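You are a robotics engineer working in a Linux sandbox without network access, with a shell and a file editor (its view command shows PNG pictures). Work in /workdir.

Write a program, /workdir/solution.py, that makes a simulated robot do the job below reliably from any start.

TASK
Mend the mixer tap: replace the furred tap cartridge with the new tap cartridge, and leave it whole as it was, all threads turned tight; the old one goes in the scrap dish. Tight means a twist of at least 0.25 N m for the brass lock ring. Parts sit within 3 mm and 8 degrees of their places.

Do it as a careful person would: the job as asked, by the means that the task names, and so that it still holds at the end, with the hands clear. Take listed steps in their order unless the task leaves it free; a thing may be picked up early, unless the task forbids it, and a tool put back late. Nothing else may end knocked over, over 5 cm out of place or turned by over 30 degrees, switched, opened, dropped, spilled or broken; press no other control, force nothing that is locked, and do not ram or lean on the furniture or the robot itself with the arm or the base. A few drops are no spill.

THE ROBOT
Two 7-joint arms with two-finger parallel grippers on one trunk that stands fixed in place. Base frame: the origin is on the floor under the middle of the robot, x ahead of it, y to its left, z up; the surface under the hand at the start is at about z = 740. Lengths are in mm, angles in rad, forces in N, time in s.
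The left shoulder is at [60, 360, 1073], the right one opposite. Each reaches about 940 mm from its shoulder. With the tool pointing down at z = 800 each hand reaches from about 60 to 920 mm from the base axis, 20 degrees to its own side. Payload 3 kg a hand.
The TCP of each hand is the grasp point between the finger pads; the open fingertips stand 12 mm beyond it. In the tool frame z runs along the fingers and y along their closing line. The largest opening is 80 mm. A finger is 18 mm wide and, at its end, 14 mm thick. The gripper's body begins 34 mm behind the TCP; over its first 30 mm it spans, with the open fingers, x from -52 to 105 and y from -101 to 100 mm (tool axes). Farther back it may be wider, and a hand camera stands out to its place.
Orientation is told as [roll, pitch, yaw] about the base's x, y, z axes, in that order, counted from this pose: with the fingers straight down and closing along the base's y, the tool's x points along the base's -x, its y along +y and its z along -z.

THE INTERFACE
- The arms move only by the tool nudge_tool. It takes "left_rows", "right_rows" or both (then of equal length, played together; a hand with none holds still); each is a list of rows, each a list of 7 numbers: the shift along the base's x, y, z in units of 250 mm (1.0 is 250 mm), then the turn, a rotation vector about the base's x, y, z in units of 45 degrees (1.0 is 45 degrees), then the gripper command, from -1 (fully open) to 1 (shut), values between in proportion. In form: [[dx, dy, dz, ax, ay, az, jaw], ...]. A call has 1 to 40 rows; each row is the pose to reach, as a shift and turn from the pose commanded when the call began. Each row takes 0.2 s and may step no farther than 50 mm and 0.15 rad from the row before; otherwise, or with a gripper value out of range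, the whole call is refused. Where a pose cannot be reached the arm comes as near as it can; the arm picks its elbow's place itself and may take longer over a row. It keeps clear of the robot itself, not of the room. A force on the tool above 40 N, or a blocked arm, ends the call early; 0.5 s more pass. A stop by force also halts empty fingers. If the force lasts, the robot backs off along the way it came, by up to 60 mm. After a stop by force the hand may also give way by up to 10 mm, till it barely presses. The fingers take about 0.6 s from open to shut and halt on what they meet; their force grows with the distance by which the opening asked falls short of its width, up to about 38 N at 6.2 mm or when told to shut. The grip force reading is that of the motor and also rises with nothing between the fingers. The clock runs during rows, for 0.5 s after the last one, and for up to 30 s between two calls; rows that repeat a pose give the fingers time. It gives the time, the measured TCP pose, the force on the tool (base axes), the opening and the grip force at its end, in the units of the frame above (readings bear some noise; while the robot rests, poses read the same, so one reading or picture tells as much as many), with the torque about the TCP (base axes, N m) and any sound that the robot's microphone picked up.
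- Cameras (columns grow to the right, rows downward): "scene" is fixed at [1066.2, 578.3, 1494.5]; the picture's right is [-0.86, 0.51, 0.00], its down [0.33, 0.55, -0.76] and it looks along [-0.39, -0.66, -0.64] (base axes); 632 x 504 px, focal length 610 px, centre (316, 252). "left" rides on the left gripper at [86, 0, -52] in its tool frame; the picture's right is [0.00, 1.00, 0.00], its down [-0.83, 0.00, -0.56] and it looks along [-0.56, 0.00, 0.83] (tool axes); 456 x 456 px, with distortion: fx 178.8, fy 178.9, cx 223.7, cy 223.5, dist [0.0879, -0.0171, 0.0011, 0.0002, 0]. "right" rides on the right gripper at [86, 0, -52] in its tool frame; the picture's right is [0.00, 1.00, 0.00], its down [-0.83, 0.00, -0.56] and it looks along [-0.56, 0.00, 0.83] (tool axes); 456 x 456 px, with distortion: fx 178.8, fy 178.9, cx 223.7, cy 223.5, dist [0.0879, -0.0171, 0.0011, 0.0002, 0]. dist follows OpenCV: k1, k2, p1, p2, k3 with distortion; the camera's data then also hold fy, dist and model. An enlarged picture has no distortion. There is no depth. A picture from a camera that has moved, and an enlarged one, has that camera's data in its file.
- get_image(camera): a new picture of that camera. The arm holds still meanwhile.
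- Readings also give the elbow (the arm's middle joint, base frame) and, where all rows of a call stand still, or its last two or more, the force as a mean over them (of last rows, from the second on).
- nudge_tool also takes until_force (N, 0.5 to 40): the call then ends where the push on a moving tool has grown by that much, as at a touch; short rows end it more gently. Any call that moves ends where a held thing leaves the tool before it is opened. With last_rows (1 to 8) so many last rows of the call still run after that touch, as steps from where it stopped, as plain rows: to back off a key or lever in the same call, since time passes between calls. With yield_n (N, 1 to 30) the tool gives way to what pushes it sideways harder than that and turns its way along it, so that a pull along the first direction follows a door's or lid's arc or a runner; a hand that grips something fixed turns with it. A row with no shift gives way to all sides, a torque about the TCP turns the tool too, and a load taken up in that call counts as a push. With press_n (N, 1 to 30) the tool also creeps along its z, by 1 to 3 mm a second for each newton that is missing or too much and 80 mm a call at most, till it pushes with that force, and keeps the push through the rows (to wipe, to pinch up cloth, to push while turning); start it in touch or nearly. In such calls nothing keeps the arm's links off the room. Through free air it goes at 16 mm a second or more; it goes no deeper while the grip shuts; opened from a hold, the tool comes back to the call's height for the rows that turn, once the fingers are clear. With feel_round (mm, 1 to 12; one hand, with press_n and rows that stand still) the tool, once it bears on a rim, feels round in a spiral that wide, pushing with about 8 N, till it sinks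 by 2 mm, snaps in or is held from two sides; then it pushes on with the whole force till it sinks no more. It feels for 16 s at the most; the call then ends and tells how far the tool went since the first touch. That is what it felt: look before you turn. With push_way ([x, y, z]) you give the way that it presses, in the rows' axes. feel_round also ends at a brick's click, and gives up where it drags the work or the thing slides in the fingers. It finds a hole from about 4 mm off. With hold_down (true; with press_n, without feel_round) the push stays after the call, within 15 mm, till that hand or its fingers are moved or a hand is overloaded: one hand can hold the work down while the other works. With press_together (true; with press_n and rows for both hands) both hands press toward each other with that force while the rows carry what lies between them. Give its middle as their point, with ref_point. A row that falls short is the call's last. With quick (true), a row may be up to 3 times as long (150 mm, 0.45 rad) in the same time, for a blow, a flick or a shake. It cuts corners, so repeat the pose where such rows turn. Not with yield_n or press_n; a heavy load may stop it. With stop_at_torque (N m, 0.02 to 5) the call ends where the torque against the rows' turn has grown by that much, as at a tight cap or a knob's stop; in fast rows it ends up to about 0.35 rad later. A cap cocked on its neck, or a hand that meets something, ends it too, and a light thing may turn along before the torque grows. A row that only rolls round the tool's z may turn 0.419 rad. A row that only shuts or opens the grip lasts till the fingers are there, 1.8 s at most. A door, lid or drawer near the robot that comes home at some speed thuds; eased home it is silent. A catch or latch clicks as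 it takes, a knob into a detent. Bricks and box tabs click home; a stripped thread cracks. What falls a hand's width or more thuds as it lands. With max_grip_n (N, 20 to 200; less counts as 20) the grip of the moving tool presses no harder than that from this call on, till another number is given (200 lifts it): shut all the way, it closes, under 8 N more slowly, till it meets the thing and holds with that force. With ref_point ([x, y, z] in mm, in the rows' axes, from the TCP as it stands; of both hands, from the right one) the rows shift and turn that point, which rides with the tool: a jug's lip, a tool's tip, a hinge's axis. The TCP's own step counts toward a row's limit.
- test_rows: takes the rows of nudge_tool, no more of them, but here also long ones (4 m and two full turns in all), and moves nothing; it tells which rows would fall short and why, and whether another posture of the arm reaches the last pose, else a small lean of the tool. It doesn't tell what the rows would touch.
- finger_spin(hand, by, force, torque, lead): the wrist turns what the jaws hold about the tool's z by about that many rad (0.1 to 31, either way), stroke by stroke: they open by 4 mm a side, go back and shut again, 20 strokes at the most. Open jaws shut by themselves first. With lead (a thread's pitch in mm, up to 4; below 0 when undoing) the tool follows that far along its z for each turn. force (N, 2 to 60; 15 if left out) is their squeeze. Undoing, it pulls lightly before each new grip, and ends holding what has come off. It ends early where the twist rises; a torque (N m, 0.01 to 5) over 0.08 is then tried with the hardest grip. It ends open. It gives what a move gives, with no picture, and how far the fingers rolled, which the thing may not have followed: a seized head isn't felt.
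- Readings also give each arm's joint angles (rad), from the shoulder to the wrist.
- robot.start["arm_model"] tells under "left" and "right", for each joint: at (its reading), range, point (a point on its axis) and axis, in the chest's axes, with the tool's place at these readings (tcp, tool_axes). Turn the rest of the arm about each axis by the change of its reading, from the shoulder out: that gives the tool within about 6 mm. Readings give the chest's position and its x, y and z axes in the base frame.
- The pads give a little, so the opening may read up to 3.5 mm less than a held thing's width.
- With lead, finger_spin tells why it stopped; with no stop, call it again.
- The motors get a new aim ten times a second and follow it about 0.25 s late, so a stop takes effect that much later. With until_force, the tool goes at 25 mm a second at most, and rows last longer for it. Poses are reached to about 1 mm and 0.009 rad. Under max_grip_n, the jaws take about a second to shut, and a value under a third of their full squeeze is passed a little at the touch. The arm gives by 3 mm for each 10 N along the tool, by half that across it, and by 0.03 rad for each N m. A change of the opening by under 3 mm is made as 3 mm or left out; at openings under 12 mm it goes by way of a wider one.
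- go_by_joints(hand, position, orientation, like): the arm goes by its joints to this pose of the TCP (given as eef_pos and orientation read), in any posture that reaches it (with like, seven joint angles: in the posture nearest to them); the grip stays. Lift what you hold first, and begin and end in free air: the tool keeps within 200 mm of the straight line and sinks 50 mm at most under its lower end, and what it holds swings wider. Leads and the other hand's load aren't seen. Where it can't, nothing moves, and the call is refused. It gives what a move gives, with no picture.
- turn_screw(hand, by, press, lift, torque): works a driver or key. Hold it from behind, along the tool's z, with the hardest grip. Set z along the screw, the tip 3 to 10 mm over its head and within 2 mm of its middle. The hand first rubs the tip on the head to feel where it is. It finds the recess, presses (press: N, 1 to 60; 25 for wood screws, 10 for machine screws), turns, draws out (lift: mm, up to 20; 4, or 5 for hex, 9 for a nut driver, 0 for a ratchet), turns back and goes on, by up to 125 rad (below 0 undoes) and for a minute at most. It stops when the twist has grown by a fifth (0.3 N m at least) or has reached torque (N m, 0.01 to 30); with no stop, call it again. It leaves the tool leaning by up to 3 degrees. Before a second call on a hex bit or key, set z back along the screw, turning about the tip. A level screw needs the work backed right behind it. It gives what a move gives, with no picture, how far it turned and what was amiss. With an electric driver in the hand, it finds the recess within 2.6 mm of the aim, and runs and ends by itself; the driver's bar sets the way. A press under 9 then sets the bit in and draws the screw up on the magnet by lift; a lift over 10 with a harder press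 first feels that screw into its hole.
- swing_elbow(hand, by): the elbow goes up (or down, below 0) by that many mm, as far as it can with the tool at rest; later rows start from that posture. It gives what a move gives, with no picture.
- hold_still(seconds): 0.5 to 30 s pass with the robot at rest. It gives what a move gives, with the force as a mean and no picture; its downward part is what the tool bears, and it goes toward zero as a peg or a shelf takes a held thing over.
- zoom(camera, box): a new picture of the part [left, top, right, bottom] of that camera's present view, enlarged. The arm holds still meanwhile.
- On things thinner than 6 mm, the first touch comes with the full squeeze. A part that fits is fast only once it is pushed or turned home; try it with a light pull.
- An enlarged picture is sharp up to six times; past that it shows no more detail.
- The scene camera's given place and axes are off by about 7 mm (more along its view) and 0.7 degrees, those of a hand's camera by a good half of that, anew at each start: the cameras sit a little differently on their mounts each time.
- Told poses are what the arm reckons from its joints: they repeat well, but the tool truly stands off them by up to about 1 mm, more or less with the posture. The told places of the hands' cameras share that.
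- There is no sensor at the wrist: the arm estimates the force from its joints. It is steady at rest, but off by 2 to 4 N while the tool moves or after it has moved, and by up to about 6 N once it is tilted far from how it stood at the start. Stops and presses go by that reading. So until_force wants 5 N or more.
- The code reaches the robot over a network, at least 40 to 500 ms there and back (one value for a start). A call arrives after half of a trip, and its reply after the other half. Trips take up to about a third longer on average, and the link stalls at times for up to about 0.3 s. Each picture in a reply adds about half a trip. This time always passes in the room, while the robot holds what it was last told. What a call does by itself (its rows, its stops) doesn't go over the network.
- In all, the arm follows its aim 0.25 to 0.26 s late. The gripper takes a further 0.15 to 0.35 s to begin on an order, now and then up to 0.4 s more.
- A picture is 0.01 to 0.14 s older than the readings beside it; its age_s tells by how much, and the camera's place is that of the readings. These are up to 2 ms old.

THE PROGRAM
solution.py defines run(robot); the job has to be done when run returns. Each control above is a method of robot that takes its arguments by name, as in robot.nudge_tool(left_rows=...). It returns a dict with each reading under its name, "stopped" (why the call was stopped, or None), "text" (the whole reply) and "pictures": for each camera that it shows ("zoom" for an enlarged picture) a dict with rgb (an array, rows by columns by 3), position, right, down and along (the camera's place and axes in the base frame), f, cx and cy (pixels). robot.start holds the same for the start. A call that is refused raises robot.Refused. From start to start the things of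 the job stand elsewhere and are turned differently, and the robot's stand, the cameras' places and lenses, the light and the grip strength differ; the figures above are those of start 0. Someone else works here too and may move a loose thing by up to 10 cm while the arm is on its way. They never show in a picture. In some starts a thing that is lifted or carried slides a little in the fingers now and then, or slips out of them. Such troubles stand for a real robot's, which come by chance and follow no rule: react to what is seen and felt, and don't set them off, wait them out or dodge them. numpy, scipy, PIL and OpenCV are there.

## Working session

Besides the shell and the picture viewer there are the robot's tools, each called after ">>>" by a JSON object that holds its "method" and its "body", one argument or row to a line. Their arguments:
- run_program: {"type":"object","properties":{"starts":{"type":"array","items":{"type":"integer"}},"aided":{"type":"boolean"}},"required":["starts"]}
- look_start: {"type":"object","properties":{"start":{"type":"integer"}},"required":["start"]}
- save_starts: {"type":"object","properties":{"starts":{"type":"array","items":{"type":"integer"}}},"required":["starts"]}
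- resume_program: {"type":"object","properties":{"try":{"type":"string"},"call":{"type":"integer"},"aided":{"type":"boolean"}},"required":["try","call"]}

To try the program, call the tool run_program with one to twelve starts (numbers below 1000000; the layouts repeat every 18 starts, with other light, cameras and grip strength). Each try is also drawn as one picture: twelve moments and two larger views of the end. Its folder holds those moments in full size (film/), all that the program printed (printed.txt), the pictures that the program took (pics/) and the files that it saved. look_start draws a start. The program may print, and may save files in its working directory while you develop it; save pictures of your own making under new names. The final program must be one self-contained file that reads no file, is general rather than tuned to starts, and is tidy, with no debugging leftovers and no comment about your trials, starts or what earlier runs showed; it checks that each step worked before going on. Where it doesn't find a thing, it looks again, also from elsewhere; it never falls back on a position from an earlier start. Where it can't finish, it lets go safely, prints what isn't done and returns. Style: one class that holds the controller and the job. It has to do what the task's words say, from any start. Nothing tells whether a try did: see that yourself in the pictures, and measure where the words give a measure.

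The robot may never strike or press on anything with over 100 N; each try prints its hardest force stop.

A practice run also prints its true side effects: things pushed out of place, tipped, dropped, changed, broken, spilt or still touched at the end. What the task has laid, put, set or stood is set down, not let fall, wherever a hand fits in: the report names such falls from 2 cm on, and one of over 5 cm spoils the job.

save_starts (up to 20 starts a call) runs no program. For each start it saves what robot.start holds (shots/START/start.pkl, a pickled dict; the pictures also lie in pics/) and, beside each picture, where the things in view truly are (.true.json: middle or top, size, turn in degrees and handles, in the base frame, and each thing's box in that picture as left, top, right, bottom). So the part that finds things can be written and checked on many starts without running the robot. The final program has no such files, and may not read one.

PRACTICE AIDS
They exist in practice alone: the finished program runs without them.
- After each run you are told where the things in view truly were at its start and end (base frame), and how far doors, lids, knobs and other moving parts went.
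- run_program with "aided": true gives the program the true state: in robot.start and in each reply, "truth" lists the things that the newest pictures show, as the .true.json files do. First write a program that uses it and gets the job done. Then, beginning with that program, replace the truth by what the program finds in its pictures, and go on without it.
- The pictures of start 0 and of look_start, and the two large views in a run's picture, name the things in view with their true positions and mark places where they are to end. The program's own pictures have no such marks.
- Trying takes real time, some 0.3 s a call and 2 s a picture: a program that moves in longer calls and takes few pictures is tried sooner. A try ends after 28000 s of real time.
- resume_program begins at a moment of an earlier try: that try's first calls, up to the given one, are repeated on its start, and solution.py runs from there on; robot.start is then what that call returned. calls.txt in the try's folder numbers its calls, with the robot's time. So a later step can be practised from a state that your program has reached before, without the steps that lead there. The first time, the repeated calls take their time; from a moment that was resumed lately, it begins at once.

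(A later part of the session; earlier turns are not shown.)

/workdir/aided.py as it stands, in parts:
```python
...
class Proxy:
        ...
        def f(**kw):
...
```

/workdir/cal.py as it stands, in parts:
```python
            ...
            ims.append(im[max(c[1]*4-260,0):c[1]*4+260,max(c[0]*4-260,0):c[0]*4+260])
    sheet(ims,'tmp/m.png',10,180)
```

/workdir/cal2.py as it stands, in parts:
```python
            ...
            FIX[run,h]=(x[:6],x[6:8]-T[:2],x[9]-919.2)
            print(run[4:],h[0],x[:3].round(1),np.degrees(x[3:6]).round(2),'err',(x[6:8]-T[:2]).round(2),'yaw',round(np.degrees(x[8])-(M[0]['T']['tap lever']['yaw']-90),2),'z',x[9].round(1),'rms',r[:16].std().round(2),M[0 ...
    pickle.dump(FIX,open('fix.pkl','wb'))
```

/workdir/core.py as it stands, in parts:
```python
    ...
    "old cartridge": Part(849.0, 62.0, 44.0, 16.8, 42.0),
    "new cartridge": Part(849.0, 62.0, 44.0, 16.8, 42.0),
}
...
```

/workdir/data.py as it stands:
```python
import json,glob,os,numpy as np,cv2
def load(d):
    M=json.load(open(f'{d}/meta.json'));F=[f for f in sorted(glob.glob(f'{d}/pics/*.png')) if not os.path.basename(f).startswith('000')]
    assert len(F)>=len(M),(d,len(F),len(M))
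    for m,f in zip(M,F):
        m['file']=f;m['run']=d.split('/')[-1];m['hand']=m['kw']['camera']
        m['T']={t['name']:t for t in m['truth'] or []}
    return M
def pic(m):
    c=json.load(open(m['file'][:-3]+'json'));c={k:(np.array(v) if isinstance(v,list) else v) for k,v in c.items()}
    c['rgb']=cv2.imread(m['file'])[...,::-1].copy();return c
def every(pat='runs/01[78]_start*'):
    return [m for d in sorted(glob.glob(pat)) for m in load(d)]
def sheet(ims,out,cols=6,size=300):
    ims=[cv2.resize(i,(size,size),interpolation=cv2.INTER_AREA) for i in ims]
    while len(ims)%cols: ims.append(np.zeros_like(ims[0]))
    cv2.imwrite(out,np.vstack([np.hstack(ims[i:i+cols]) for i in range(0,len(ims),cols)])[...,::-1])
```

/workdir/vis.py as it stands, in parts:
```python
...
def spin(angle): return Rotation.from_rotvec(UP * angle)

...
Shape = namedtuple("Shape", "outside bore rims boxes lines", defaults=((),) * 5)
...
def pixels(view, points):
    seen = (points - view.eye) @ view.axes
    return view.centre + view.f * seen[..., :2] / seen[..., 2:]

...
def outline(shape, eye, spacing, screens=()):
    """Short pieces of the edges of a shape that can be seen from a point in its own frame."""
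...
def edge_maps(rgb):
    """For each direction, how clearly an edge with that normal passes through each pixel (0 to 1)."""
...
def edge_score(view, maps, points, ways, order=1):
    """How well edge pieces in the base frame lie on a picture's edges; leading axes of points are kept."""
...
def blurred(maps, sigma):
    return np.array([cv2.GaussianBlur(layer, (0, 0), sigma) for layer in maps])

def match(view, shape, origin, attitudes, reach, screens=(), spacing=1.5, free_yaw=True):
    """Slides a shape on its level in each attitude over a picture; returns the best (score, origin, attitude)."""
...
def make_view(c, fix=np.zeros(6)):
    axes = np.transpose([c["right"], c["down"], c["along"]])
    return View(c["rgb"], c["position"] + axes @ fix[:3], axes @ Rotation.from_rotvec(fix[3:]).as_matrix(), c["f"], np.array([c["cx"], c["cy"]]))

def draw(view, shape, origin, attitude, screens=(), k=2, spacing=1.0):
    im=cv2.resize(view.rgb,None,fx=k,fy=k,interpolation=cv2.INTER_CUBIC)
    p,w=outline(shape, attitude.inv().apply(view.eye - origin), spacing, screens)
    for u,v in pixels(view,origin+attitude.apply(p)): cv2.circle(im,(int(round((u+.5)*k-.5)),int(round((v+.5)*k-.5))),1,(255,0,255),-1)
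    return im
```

```bash
cd /workdir && cat > ds.py <<'EOF'
from vis import *
from data import *
import pickle
A=every();FIX=pickle.load(open('fix.pkl','rb'))
NAMES={'lever':'tap lever','dome':'chrome dome','ring':'brass lock ring','old cartridge':'furred tap cartridge','new cartridge':'new tap cartridge','dish':'scrap dish','tap':'mixer tap body'}
# fill in truth from neighbours
for i,m in enumerate(A):
    m['TT']={}
    for j in (i+1,i-1,i):
        if 0<=j<len(A) and A[j]['run']==m['run']: m['TT'].update(A[j]['T'])
def view(m): return make_view(pic(m),FIX[m['run'],m['hand']][0])
def off(m): f=FIX[m['run'],m['hand']];return np.r_[f[1],f[2]]
def tap(m):
    t=m['TT'].get('mixer tap body')
    if t is None: return None
    y=np.radians(t['yaw']-90);c=np.array(t['centre'],float)-spin(y).apply([27.4,0,0]);c[2]=0
    return c+off(m),y
def part(m,name):
    t=m['TT'].get(NAMES[name])
    if t is None: return None
    c=np.array(t['centre'],float);c[2]=t['foot_top_z'][0];y=np.radians(t['yaw'])
    if name=='lever': y-=np.pi/2;c-=spin(y).apply([26.5,0,0])
    return c+off(m),y
def sel(*tags): return [m for m in A if m['hand']!='scene' and any(m['tag']==t for t in tags)]
EOF
cat > acc.py <<'EOF'
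from ds import *
def acc(M,org,zs,rs):
    S=np.zeros((len(zs),len(rs)));a=np.linspace(0,2*np.pi,90,endpoint=False);n=0
    for m in M:
        o=org(m)
        if o is None: continue
        v=view(m);maps=blurred(edge_maps(v.rgb),1.0);n+=1
        for i,z in enumerate(zs):
            P=o[0]+np.stack([rs[:,None]*np.cos(a),rs[:,None]*np.sin(a),np.full((len(rs),90),z)],-1)
            S[i]+=edge_score(v,maps,P,np.c_[-np.sin(a),np.cos(a),0*a]*.1)
    return S/n
jobs={'dome':(sel('tap dome'),tap,np.arange(855,900,.25)),'ring':(sel('tap ring'),tap,np.arange(855,900,.25)),'old':(sel('tap old cartridge'),tap,np.arange(855,900,.25)),
'seat':(sel('tap under new cartridge'),tap,np.arange(855,900,.25)),'uring':(sel('tap under ring'),tap,np.arange(855,900,.25)),'udome':(sel('tap under dome','tap under lever'),tap,np.arange(855,900,.25)),
'new':(sel('find new cartridge'),lambda m:part(m,'new cartridge'),np.arange(0,45,.25)+2),'lever':(sel('tap lever','cal')[::3],tap,np.arange(880,925,.25))}
ims=[]
from scipy.ndimage import maximum_filter
for k,(M,org,zs) in jobs.items():
    rs=np.arange(4,30,.2);S=acc(M,org,zs,rs)
    pk=np.argwhere((S==maximum_filter(S,(13,5))));pk=sorted(pk,key=lambda p:-S[tuple(p)])[:9]
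    print(k,len(M),[(zs[i],round(rs[j],1),round(S[i,j],3)) for i,j in pk])
    ims.append(cv2.applyColorMap((S[::-1]/S.max()*255).astype(np.uint8),cv2.COLORMAP_JET)[...,::-1])
sheet(ims,'tmp/m.png',4,360)
EOF
python3 acc.py | sed 's/np.float64//g'
```

```text
dome 9 [((891.25), (10.4), (0.246)), ((892.5), (9.0), (0.197)), ((885.5), (21.8), (0.169)), ((888.75), (19.8), (0.154)), ((888.0), (20.4), (0.148)), ((879.75), (23.4), (0.144)), ((880.75), (22.8), (0.135)), ((886.5), (18.6), (0.13)), ((894.75), (12.6), (0.111))]
ring 9 [((881.5), (19.4), (0.198)), ((881.5), (10.2), (0.183)), ((892.0), (8.8), (0.162)), ((861.5), (23.2), (0.133)), ((888.75), (14.2), (0.082)), ((864.25), (20.2), (0.081)), ((855.0), (20.6), (0.078)), ((875.5), (6.6), (0.077)), ((874.5), (24.6), (0.077))]
old 9 [((862.75), (23.0), (0.226)), ((874.75), (17.0), (0.2)), ((875.0), (14.0), (0.178)), ((893.0), (8.4), (0.167)), ((877.5), (15.2), (0.153)), ((878.75), (12.4), (0.146)), ((864.25), (17.0), (0.139)), ((871.25), (12.2), (0.125)), ((878.75), (9.0), (0.111))]
seat 8 [((874.5), (17.0), (0.225)), ((873.25), (13.0), (0.222)), ((861.5), (23.2), (0.207)), ((877.0), (15.0), (0.206)), ((870.75), (15.2), (0.142)), ((874.75), (12.0), (0.133)), ((866.25), (17.8), (0.133)), ((870.25), (19.8), (0.129)), ((868.0), (17.0), (0.11))]
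uring 4 [((862.75), (23.2), (0.181)), ((874.75), (17.2), (0.162)), ((874.75), (14.2), (0.156)), ((873.75), (13.6), (0.152)), ((877.25), (13.0), (0.128)), ((865.25), (17.6), (0.114)), ((880.0), (12.8), (0.11)), ((878.75), (12.2), (0.11)), ((893.5), (8.2), (0.106))]
udome 7 [((892.25), (8.8), (0.147)), ((890.25), (10.4), (0.141)), ((882.0), (19.4), (0.134)), ((882.0), (10.2), (0.125)), ((880.25), (20.4), (0.111)), ((862.0), (23.2), (0.105)), ((888.0), (11.6), (0.099)), ((875.25), (23.6), (0.09)), ((876.5), (22.8), (0.09))]
new 8 [((29.5), (12.4), (0.198)), ((43.5), (8.6), (0.19)), ((2.0), (12.8), (0.149)), ((30.0), (9.2), (0.134)), ((6.75), (15.0), (0.107)), ((27.0), (7.6), (0.091)), ((44.0), (4.4), (0.091)), ((24.0), (9.6), (0.088)), ((20.25), (7.4), (0.082))]
lever 31 [((918.75), (16.0), (0.225)), ((914.0), (21.2), (0.215)), ((895.5), (21.4), (0.081)), ((880.25), (23.4), (0.069)), ((902.75), (24.0), (0.055)), ((906.5), (25.2), (0.054)), ((903.5), (21.6), (0.053)), ((919.25), (6.4), (0.049)), ((904.5), (26.4), (0.049))]
```

```bash
cd /workdir && cat > shapes.py <<'EOF'
from vis import *
def cartridge():
    return Shape(outside=[(0,12.5),(29.3,12.5),(29.4,8.6),(43.8,8.6)],rims=[(0,12.5),(29.3,12.4),(29.4,8.7),(43.8,8.5)],
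                 boxes=[(-3.8,3.8,-3.8,3.8,43.8,62),(12,14.6,-2.8,2.8,4,25.5),(-14.6,-12,-2.8,2.8,4,25.5)])
SH={
'lever':Shape(outside=[(0,21.3),(20,21.3),(25,16)],rims=[(0,21.3),(20,21.2),(25,16),(25.2,2.3,4),(25.2,2.3,-4)],lines=[[(20,10,25),(72,7.5,31)],[(20,-10,25),(72,-7.5,31)]]),
'dome':Shape(outside=[(0,23.5),(17,23.5),(21,22.4),(24,20.5),(26,17.5),(27.3,13)],bore=[(0,21.5),(20,21),(24.3,17),(24.4,10.4),(27.4,10.4)],rims=[(0,23.5),(27.3,10.4),(24.4,10.4)]),
'ring':Shape(outside=[(0,20),(17,20)],bore=[(0,17),(13,17),(13.1,10.2),(17,10.2)],rims=[(0,20),(17,19.6),(17,10.2),(13,10.2)]),
'cartridge':cartridge(),
'tap':Shape(outside=[(31,23.3),(110.6,23.3),(110.7,17),(123,17)],bore=[(97,13),(121.6,13),(123,14.1)],rims=[(110.6,23.2),(123,17),(123,14.1),(121.6,13)]),
}
EOF
cat > ov.py <<'EOF'
from ds import *
from shapes import *
ims=[]
def ov(m,shape,o,y,screens=()):
    ims.append(draw(view(m),shape,o,spin(y),screens,spacing=1.2))
for tag,name,sh in (('find new cartridge','new cartridge','cartridge'),('find lever','lever','lever'),('find dome','dome','dome'),('find ring','ring','ring')):
    for m in sel(tag)[:3]:
        o,y=part(m,name);ov(m,SH[sh],o,y)
sheet(ims,'tmp/m.png',3,600)
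EOF
python3 ov.py
```

```text
(no output)
```

View /workdir/tmp/m.png

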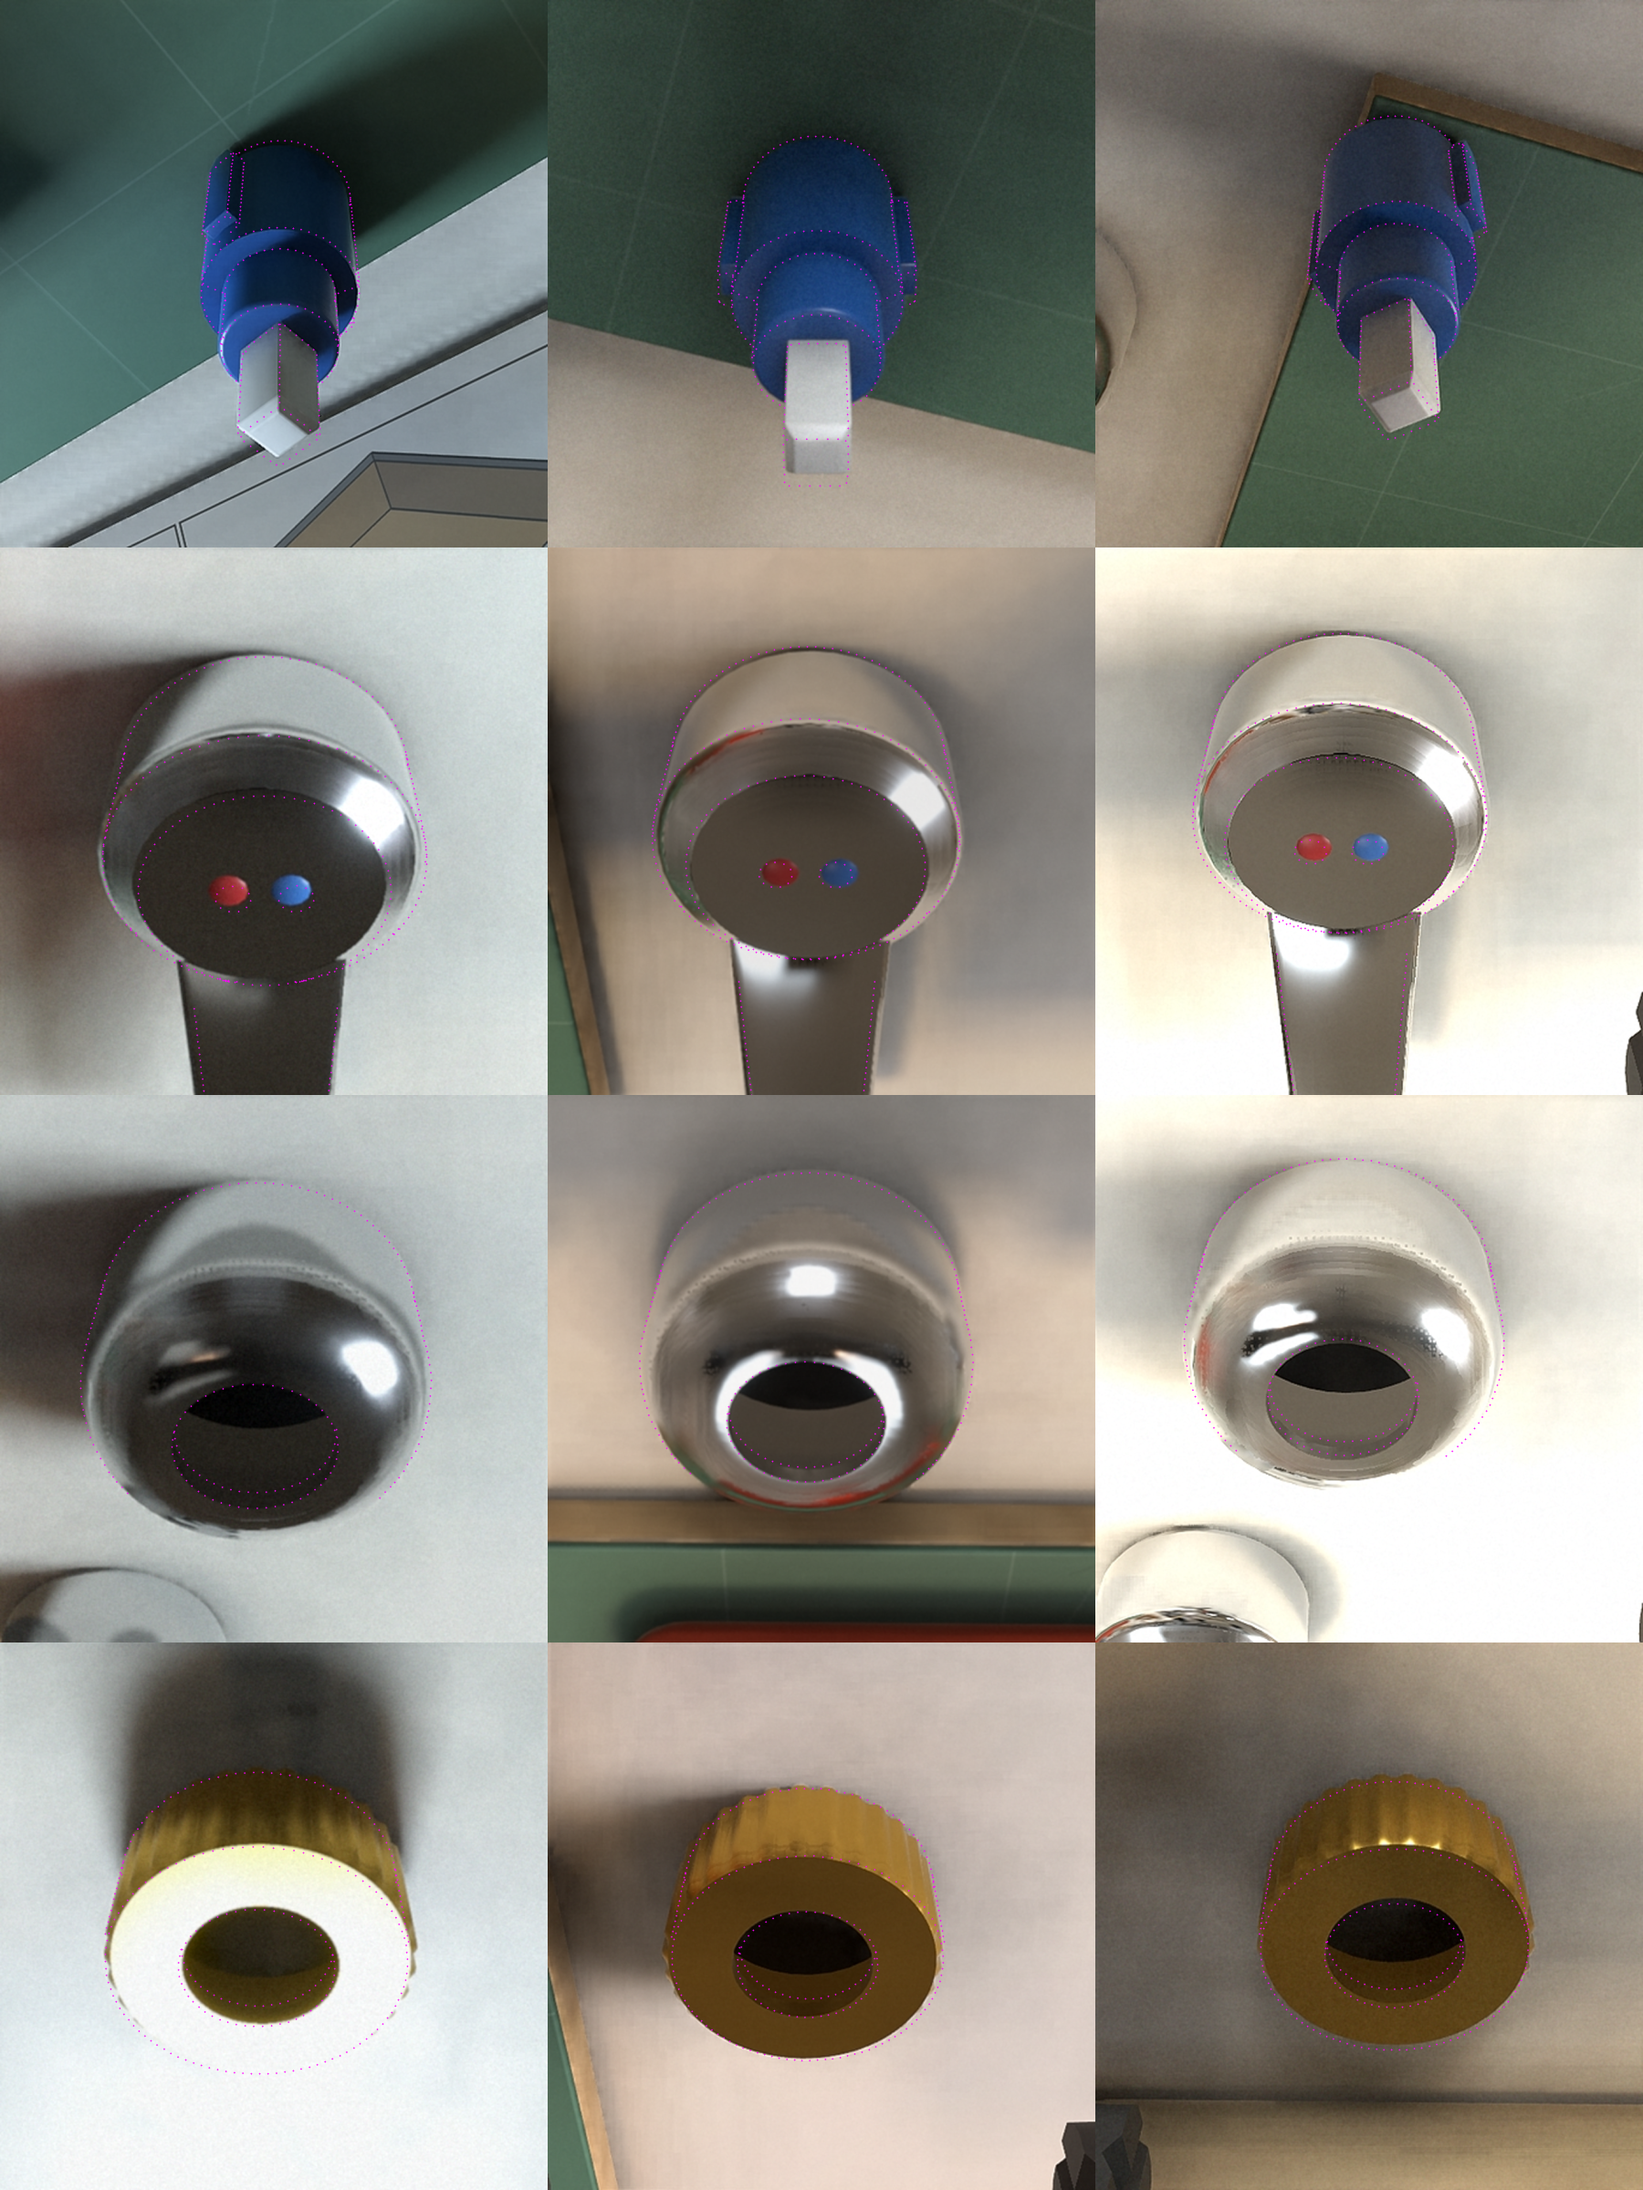

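```bash
cd /workdir && cat > prm.py <<'EOF'
from ds import *
def cart(p):
    return Shape(outside=[(0,p['r']),(p['h'],p['r']),(p['h']+.1,p['rn']),(p['hn'],p['rn'])],rims=[(0,p['r']),(p['h'],p['r']),(p['h']+.1,p['rn']),(p['hn'],p['rn'])],
       boxes=[(-p['s'],p['s'],-p['s'],p['s'],p['hn'],p['top']),(12,p['rr'],-p['w'],p['w'],p['z0'],p['z1']),(-p['rr'],-12,-p['w'],p['w'],p['z0'],p['z1'])])
def lever(p):
    return Shape(outside=[(0,p['r']),(p['h'],p['r']),(25,p['rt'])],rims=[(0,p['r']),(p['h'],p['r']),(25,p['rt']),(25.2,p['d'],4),(25.2,p['d'],-4)],lines=[[(20,s*p['w0'],p['z0']),(72,s*p['w1'],p['z1'])] for s in(1,-1)])
def dome(p):
    return Shape(outside=[(0,p['r0']),(14,p['r1']),(18,p['r2']),(21,p['r3']),(24,p['r4']),(26,p['r5']),(p['h'],13)],bore=[(0,21.5),(p['hi']-.1,21),(p['hi'],p['rh']),(28,p['rh'])],rims=[(0,p['r0']),(p['h'],p['rh']),(p['hi'],p['rh'])])
def ring(p):
    return Shape(outside=[(0,p['r']),(17,p['r'])],bore=[(0,17),(p['hi']-.1,17),(p['hi'],p['rh']),(17,p['rh'])],rims=[(0,p['r']),(17,p['rt']),(17,p['rh']),(p['hi'],p['rh'])])
J={'new cartridge':(cart,dict(r=12.5,h=29.3,rn=8.6,hn=43.8,s=3.7,top=61,rr=14.5,w=2.8,z0=4,z1=24)),
'lever':(lever,dict(r=21.3,h=20,rt=16,d=2.3,w0=10.5,w1=8,z0=25,z1=31)),
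'dome':(dome,dict(r0=23.3,r1=23.2,r2=22.8,r3=22,r4=20,r5=17,h=27.3,hi=19,rh=10.3)),
'ring':(ring,dict(r=20.2,rt=19.5,rh=10.1,hi=10))}
import sys
for name,(mk,p) in J.items():
    D=[]
    for m in sel('find '+name):
        o,y=part(m,name);v=view(m)
        s,o2,a=match(v,mk(p),o,[spin(y)],3,free_yaw=name in('lever','new cartridge'))
        D.append((v,blurred(edge_maps(v.rgb),1.0),o2,a));print(name,round(s,2),(o2-o).round(1)[:2],round(np.degrees((a*spin(-y)).as_rotvec()[2]),1),end=' | ')
    def sc(p):
        t=0
        for v,mp,o,a in D:
            P,W=outline(mk(p),a.inv().apply(v.eye-o),1.5);t+=edge_score(v,mp,o+a.apply(P),a.apply(W))
        return t/len(D)
    for it in range(2):
        for k in p:
            ds=np.arange(-4,4.1,.5) if k in('hi','z0','z1') else np.arange(-1,1.01,.2)
            S=[sc({**p,k:p[k]+d}) for d in ds];p[k]=round(p[k]+ds[np.argmax(S)],1)
    print('\n',name,{k:float(v) for k,v in p.items()},sc(p))
EOF
python3 prm.py
```

```text
new cartridge 0.25 [0.3 0. ] 0.3 | new cartridge 0.22 [0.1 0.5] -1.7 | new cartridge 0.26 [-0.2  0.2] -0.5 | new cartridge 0.25 [0.6 0.5] -0.3 | new cartridge 0.25 [-0.6  0.1] -0.9 | new cartridge 0.24 [-0.3 -0.1] -0.7 | new cartridge 0.26 [-0.3 -0.2] 0.4 | new cartridge 0.24 [ 0.1 -0.2] -0.9 | 
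 new cartridge {'r': 12.3, 'h': 29.7, 'rn': 9.0, 'hn': 43.6, 's': 3.9, 'top': 60.4, 'rr': 14.5, 'w': 2.8, 'z0': 3.0, 'z1': 23.5} 0.28750690064453216
lever 0.23 [-1.3 -0.6] -0.7 | lever 0.29 [-0.1  0.5] -1.2 | lever 0.24 [-0.7  0.4] 0.3 | lever 0.25 [0.5 0.8] 0.3 | 
 lever {'r': 20.5, 'h': 20.4, 'rt': 16.0, 'd': 2.7, 'w0': 10.9, 'w1': 8.2, 'z0': 24.5, 'z1': 24.0} 0.2779259266521083
dome 0.18 [-0.1 -0.2] 0.0 | dome 0.23 [0.1 0. ] 0.0 | dome 0.19 [0.5 0. ] 0.0 | dome 0.17 [-0.9  0.8] 0.0 | 
 dome {'r0': 23.7, 'r1': 23.4, 'r2': 23.0, 'r3': 22.0, 'r4': 20.6, 'r5': 17.2, 'h': 27.5, 'hi': 12.0, 'rh': 10.5} 0.25240426029763013
ring 0.37 [-0.6 -0.5] 0.0 | ring 0.4 [-0.2 -0.7] 0.0 | ring 0.36 [0.2 1. ] 0.0 | ring 0.36 [ 0.2 -0. ] 0.0 | ring 0.43 [0.1 0.6] 0.0 | ring 0.4 [-0.  -0.4] 0.0 | ring 0.38 [-0.2  0.7] 0.0 | ring 0.37 [-0.7  0.4] 0.0 | 
 ring {'r': 20.4, 'rt': 19.5, 'rh': 10.3, 'hi': 8.0} 0.3853096593175774
```

```bash
cd /workdir && python3 -c "
from data import *
A=every()
R=[m for m in A if m['tag']=='survey']
ims=[pic(m)['rgb'] for m in R][:9]
cv2.imwrite('tmp/m.png',np.vstack([np.hstack(ims[i:i+3]) for i in (0,3,6)])[...,::-1])
R=[m for m in A if m['tag']=='wide']
sheet([pic(m)['rgb'] for m in R][:16],'tmp/m2.png',4,456)
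"
```

```text
(no output)
```

View /workdir/tmp/m.png

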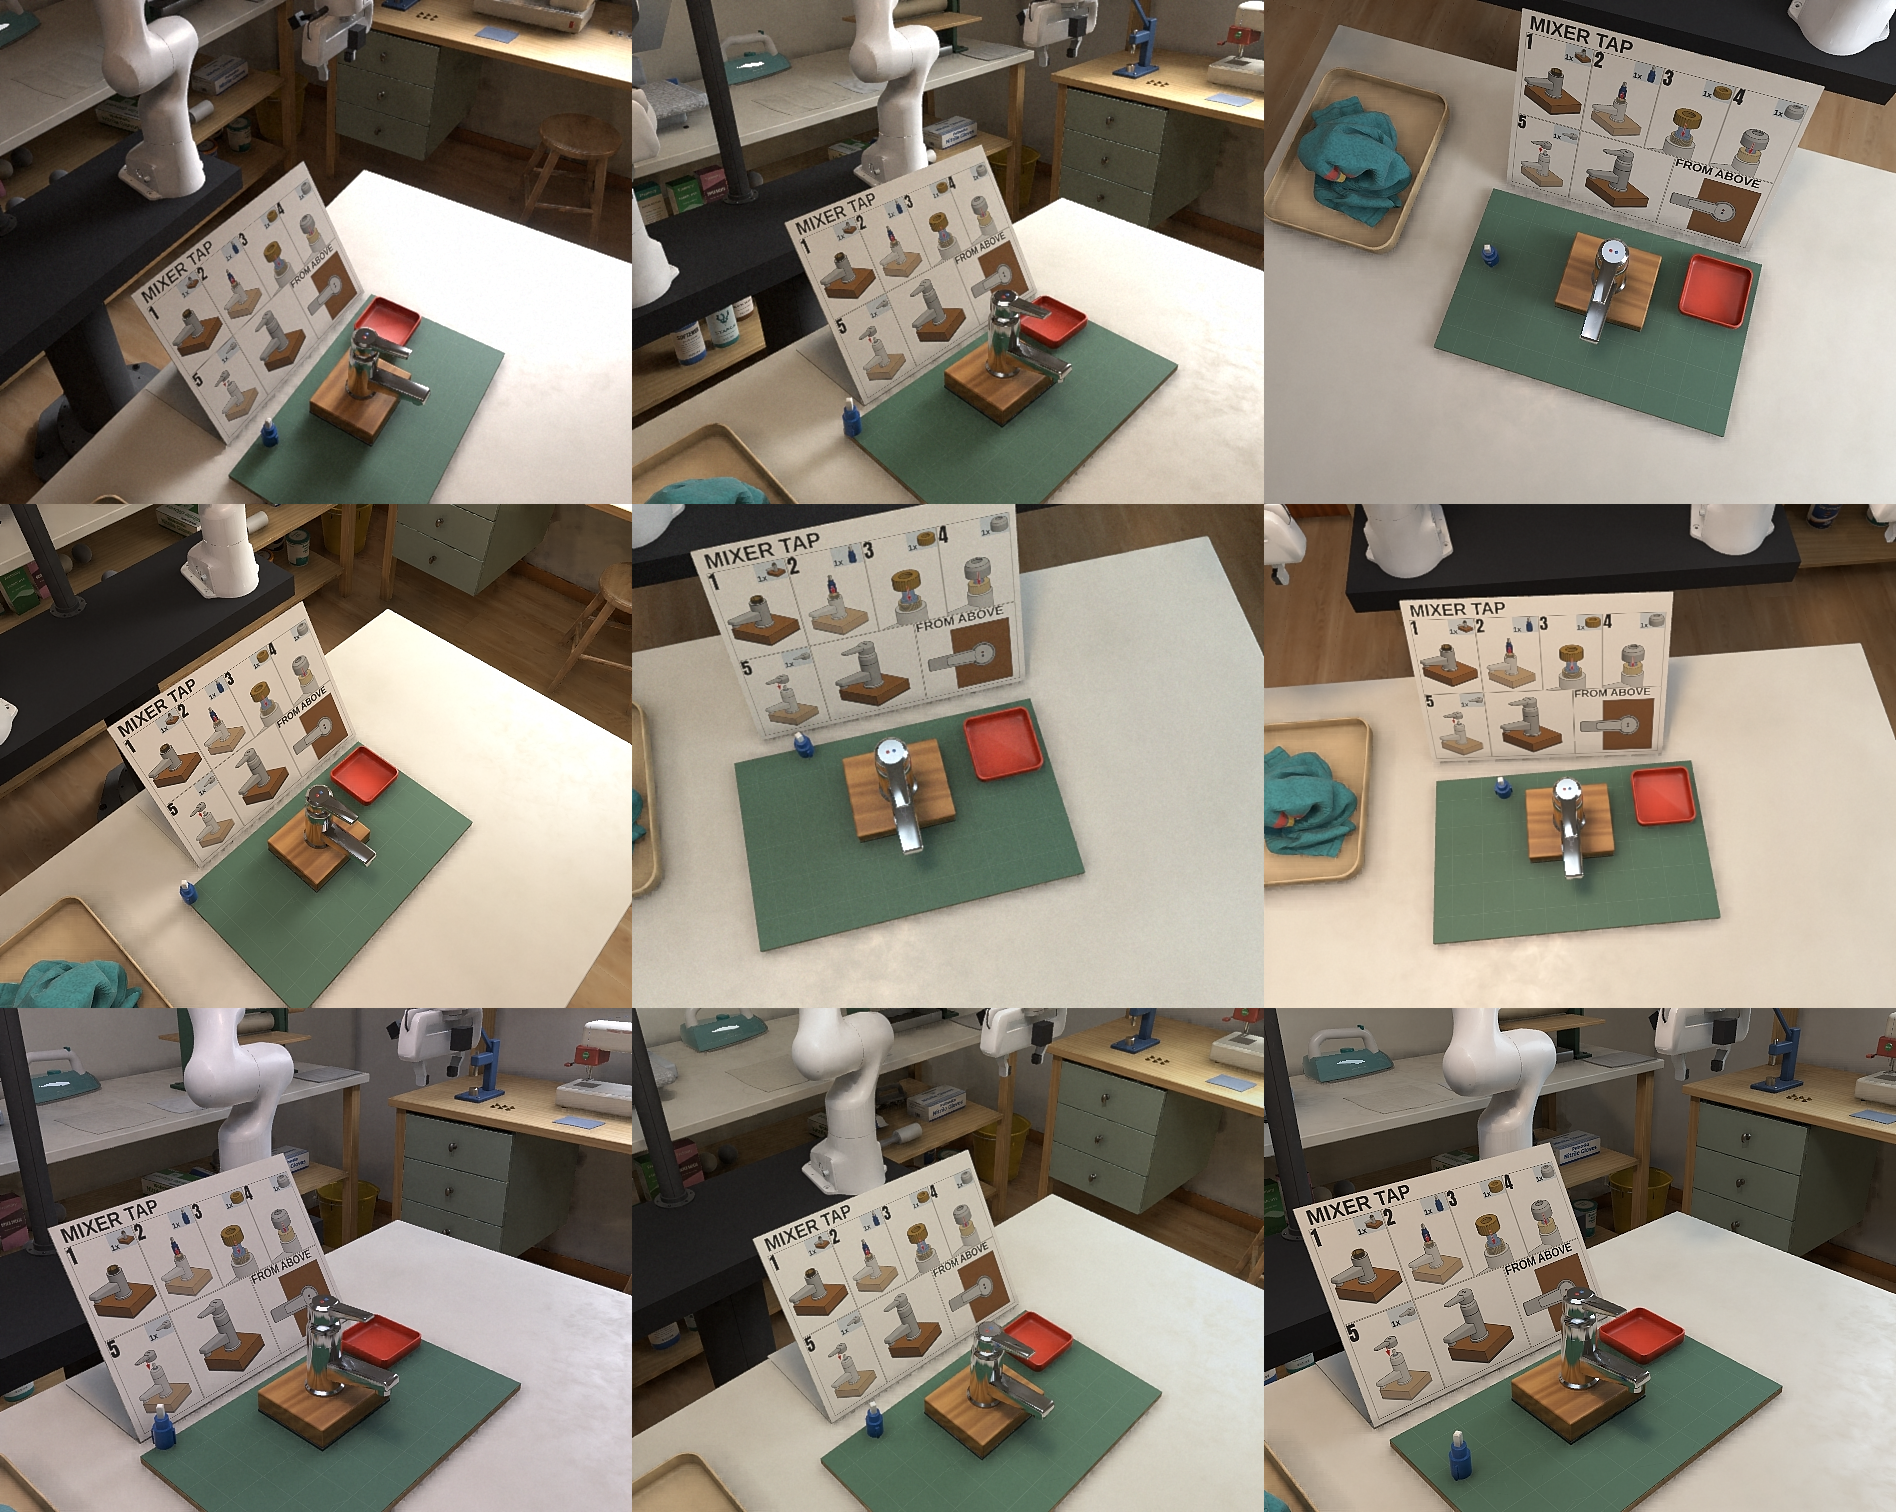

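View /workdir/tmp/m2.png

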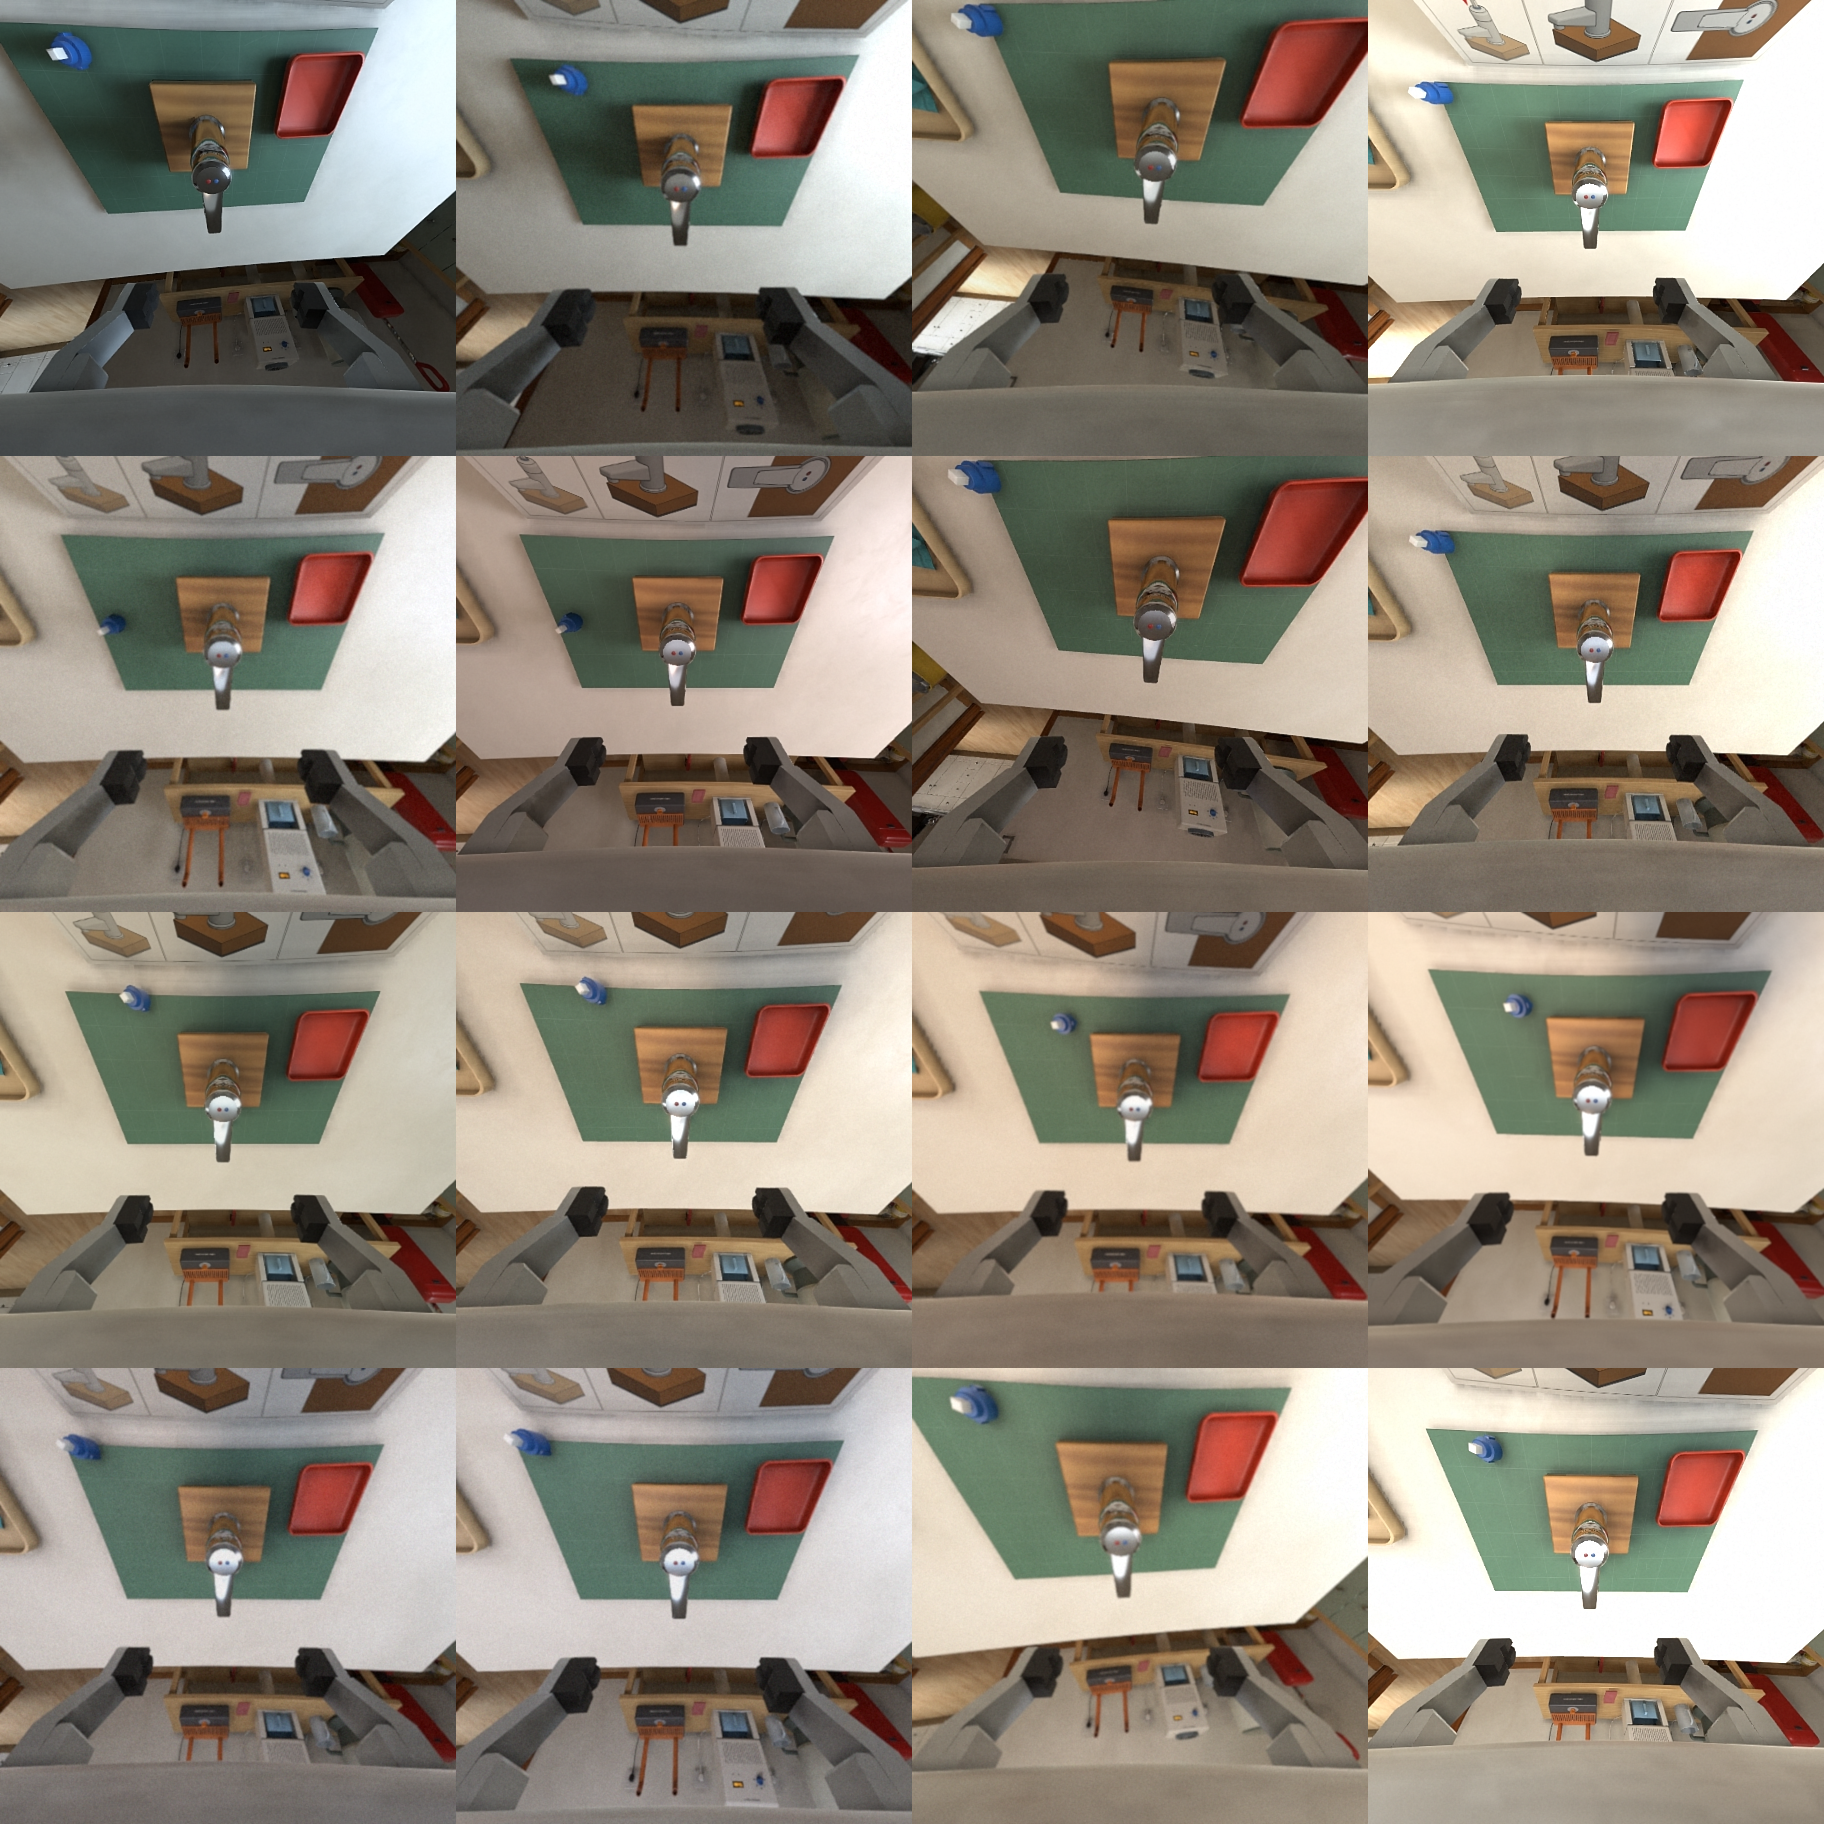

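```bash
cd /workdir && cat t1.py | head -30; cat > pl.py <<'EOF'
from vis import *
from data import sheet
import pickle,glob
def sview(i,cam):
    c=dict(pickle.load(open(f'shots/{i}/start.pkl','rb'))['pictures'][cam])
    c={k:(np.array(v) if isinstance(v,list) else v) for k,v in c.items()}
    if 'dist' in c and c['dist'] is not None:
        K=np.array([[c['f'],0,c['cx']],[0,c.get('fy',c['f']),c['cy']],[0,0,1]]);K2=np.array([[c['f'],0,c['cx']],[0,c['f'],c['cy']],[0,0,1]])
        c['rgb']=cv2.undistort(c['rgb'],K,np.array(c['dist'],float),None,K2)
    return make_view(c)
def plan(v,z,step=4.):
    X,Y=np.meshgrid(np.arange(300,1050,step),np.arange(-700,700,step),indexing='ij')
    P=np.stack([X,Y,np.full_like(X,z)],-1);u=pixels(v,P).astype(np.float32)
    u[((P-v.eye)@v.axes)[...,2]<1]=-1
    return cv2.remap(v.rgb,u[...,0],u[...,1],cv2.INTER_LINEAR)
if __name__=='__main__':
    ims=[plan(sview(i,'right'),740) for i in range(36)]
    cv2.imwrite('tmp/m.png',np.vstack([np.hstack(ims[i:i+5]) for i in range(0,35,5)])[...,::-1])
EOF
python3 pl.py
```

```text
from lib import *
import pickle
from PIL import Image
def truth(i):
    T={}
    for c in ['scene','left','right']:
        for t in json.load(open(f'shots/{i}/pics/000_{c}.true.json'))['things']: T[t['name']]=t
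    return T
def hit(cam,uv,z):
    d=np.asarray(cam['along'])+np.asarray(cam['right'])*(uv[0]-cam['cx'])/cam['f']+np.asarray(cam['down'])*(uv[1]-cam['cy'])/cam['f']
    p=np.asarray(cam['position']);return p+d*(z-p[2])/d[2]
if __name__=='__main__':
    for i,pts in ((14,[((7,221),1005),((280,125),1005),((113,443),740),((343,297),740),((42,372),740)]),(3,[((191,54),1005),((492,76),1005),((200,255),740),((462,273),740)]),(10,[((379,144),1005),((548,218),1005),((471,377),740),((551,343),740)])):
        cam=pickle.load(open(f'shots/{i}/start.pkl','rb'))['pictures']['scene']
        print(i,truth(i)['mixer tap leaflet'])
        for uv,z in pts: print(hit(cam,uv,z).round())
```

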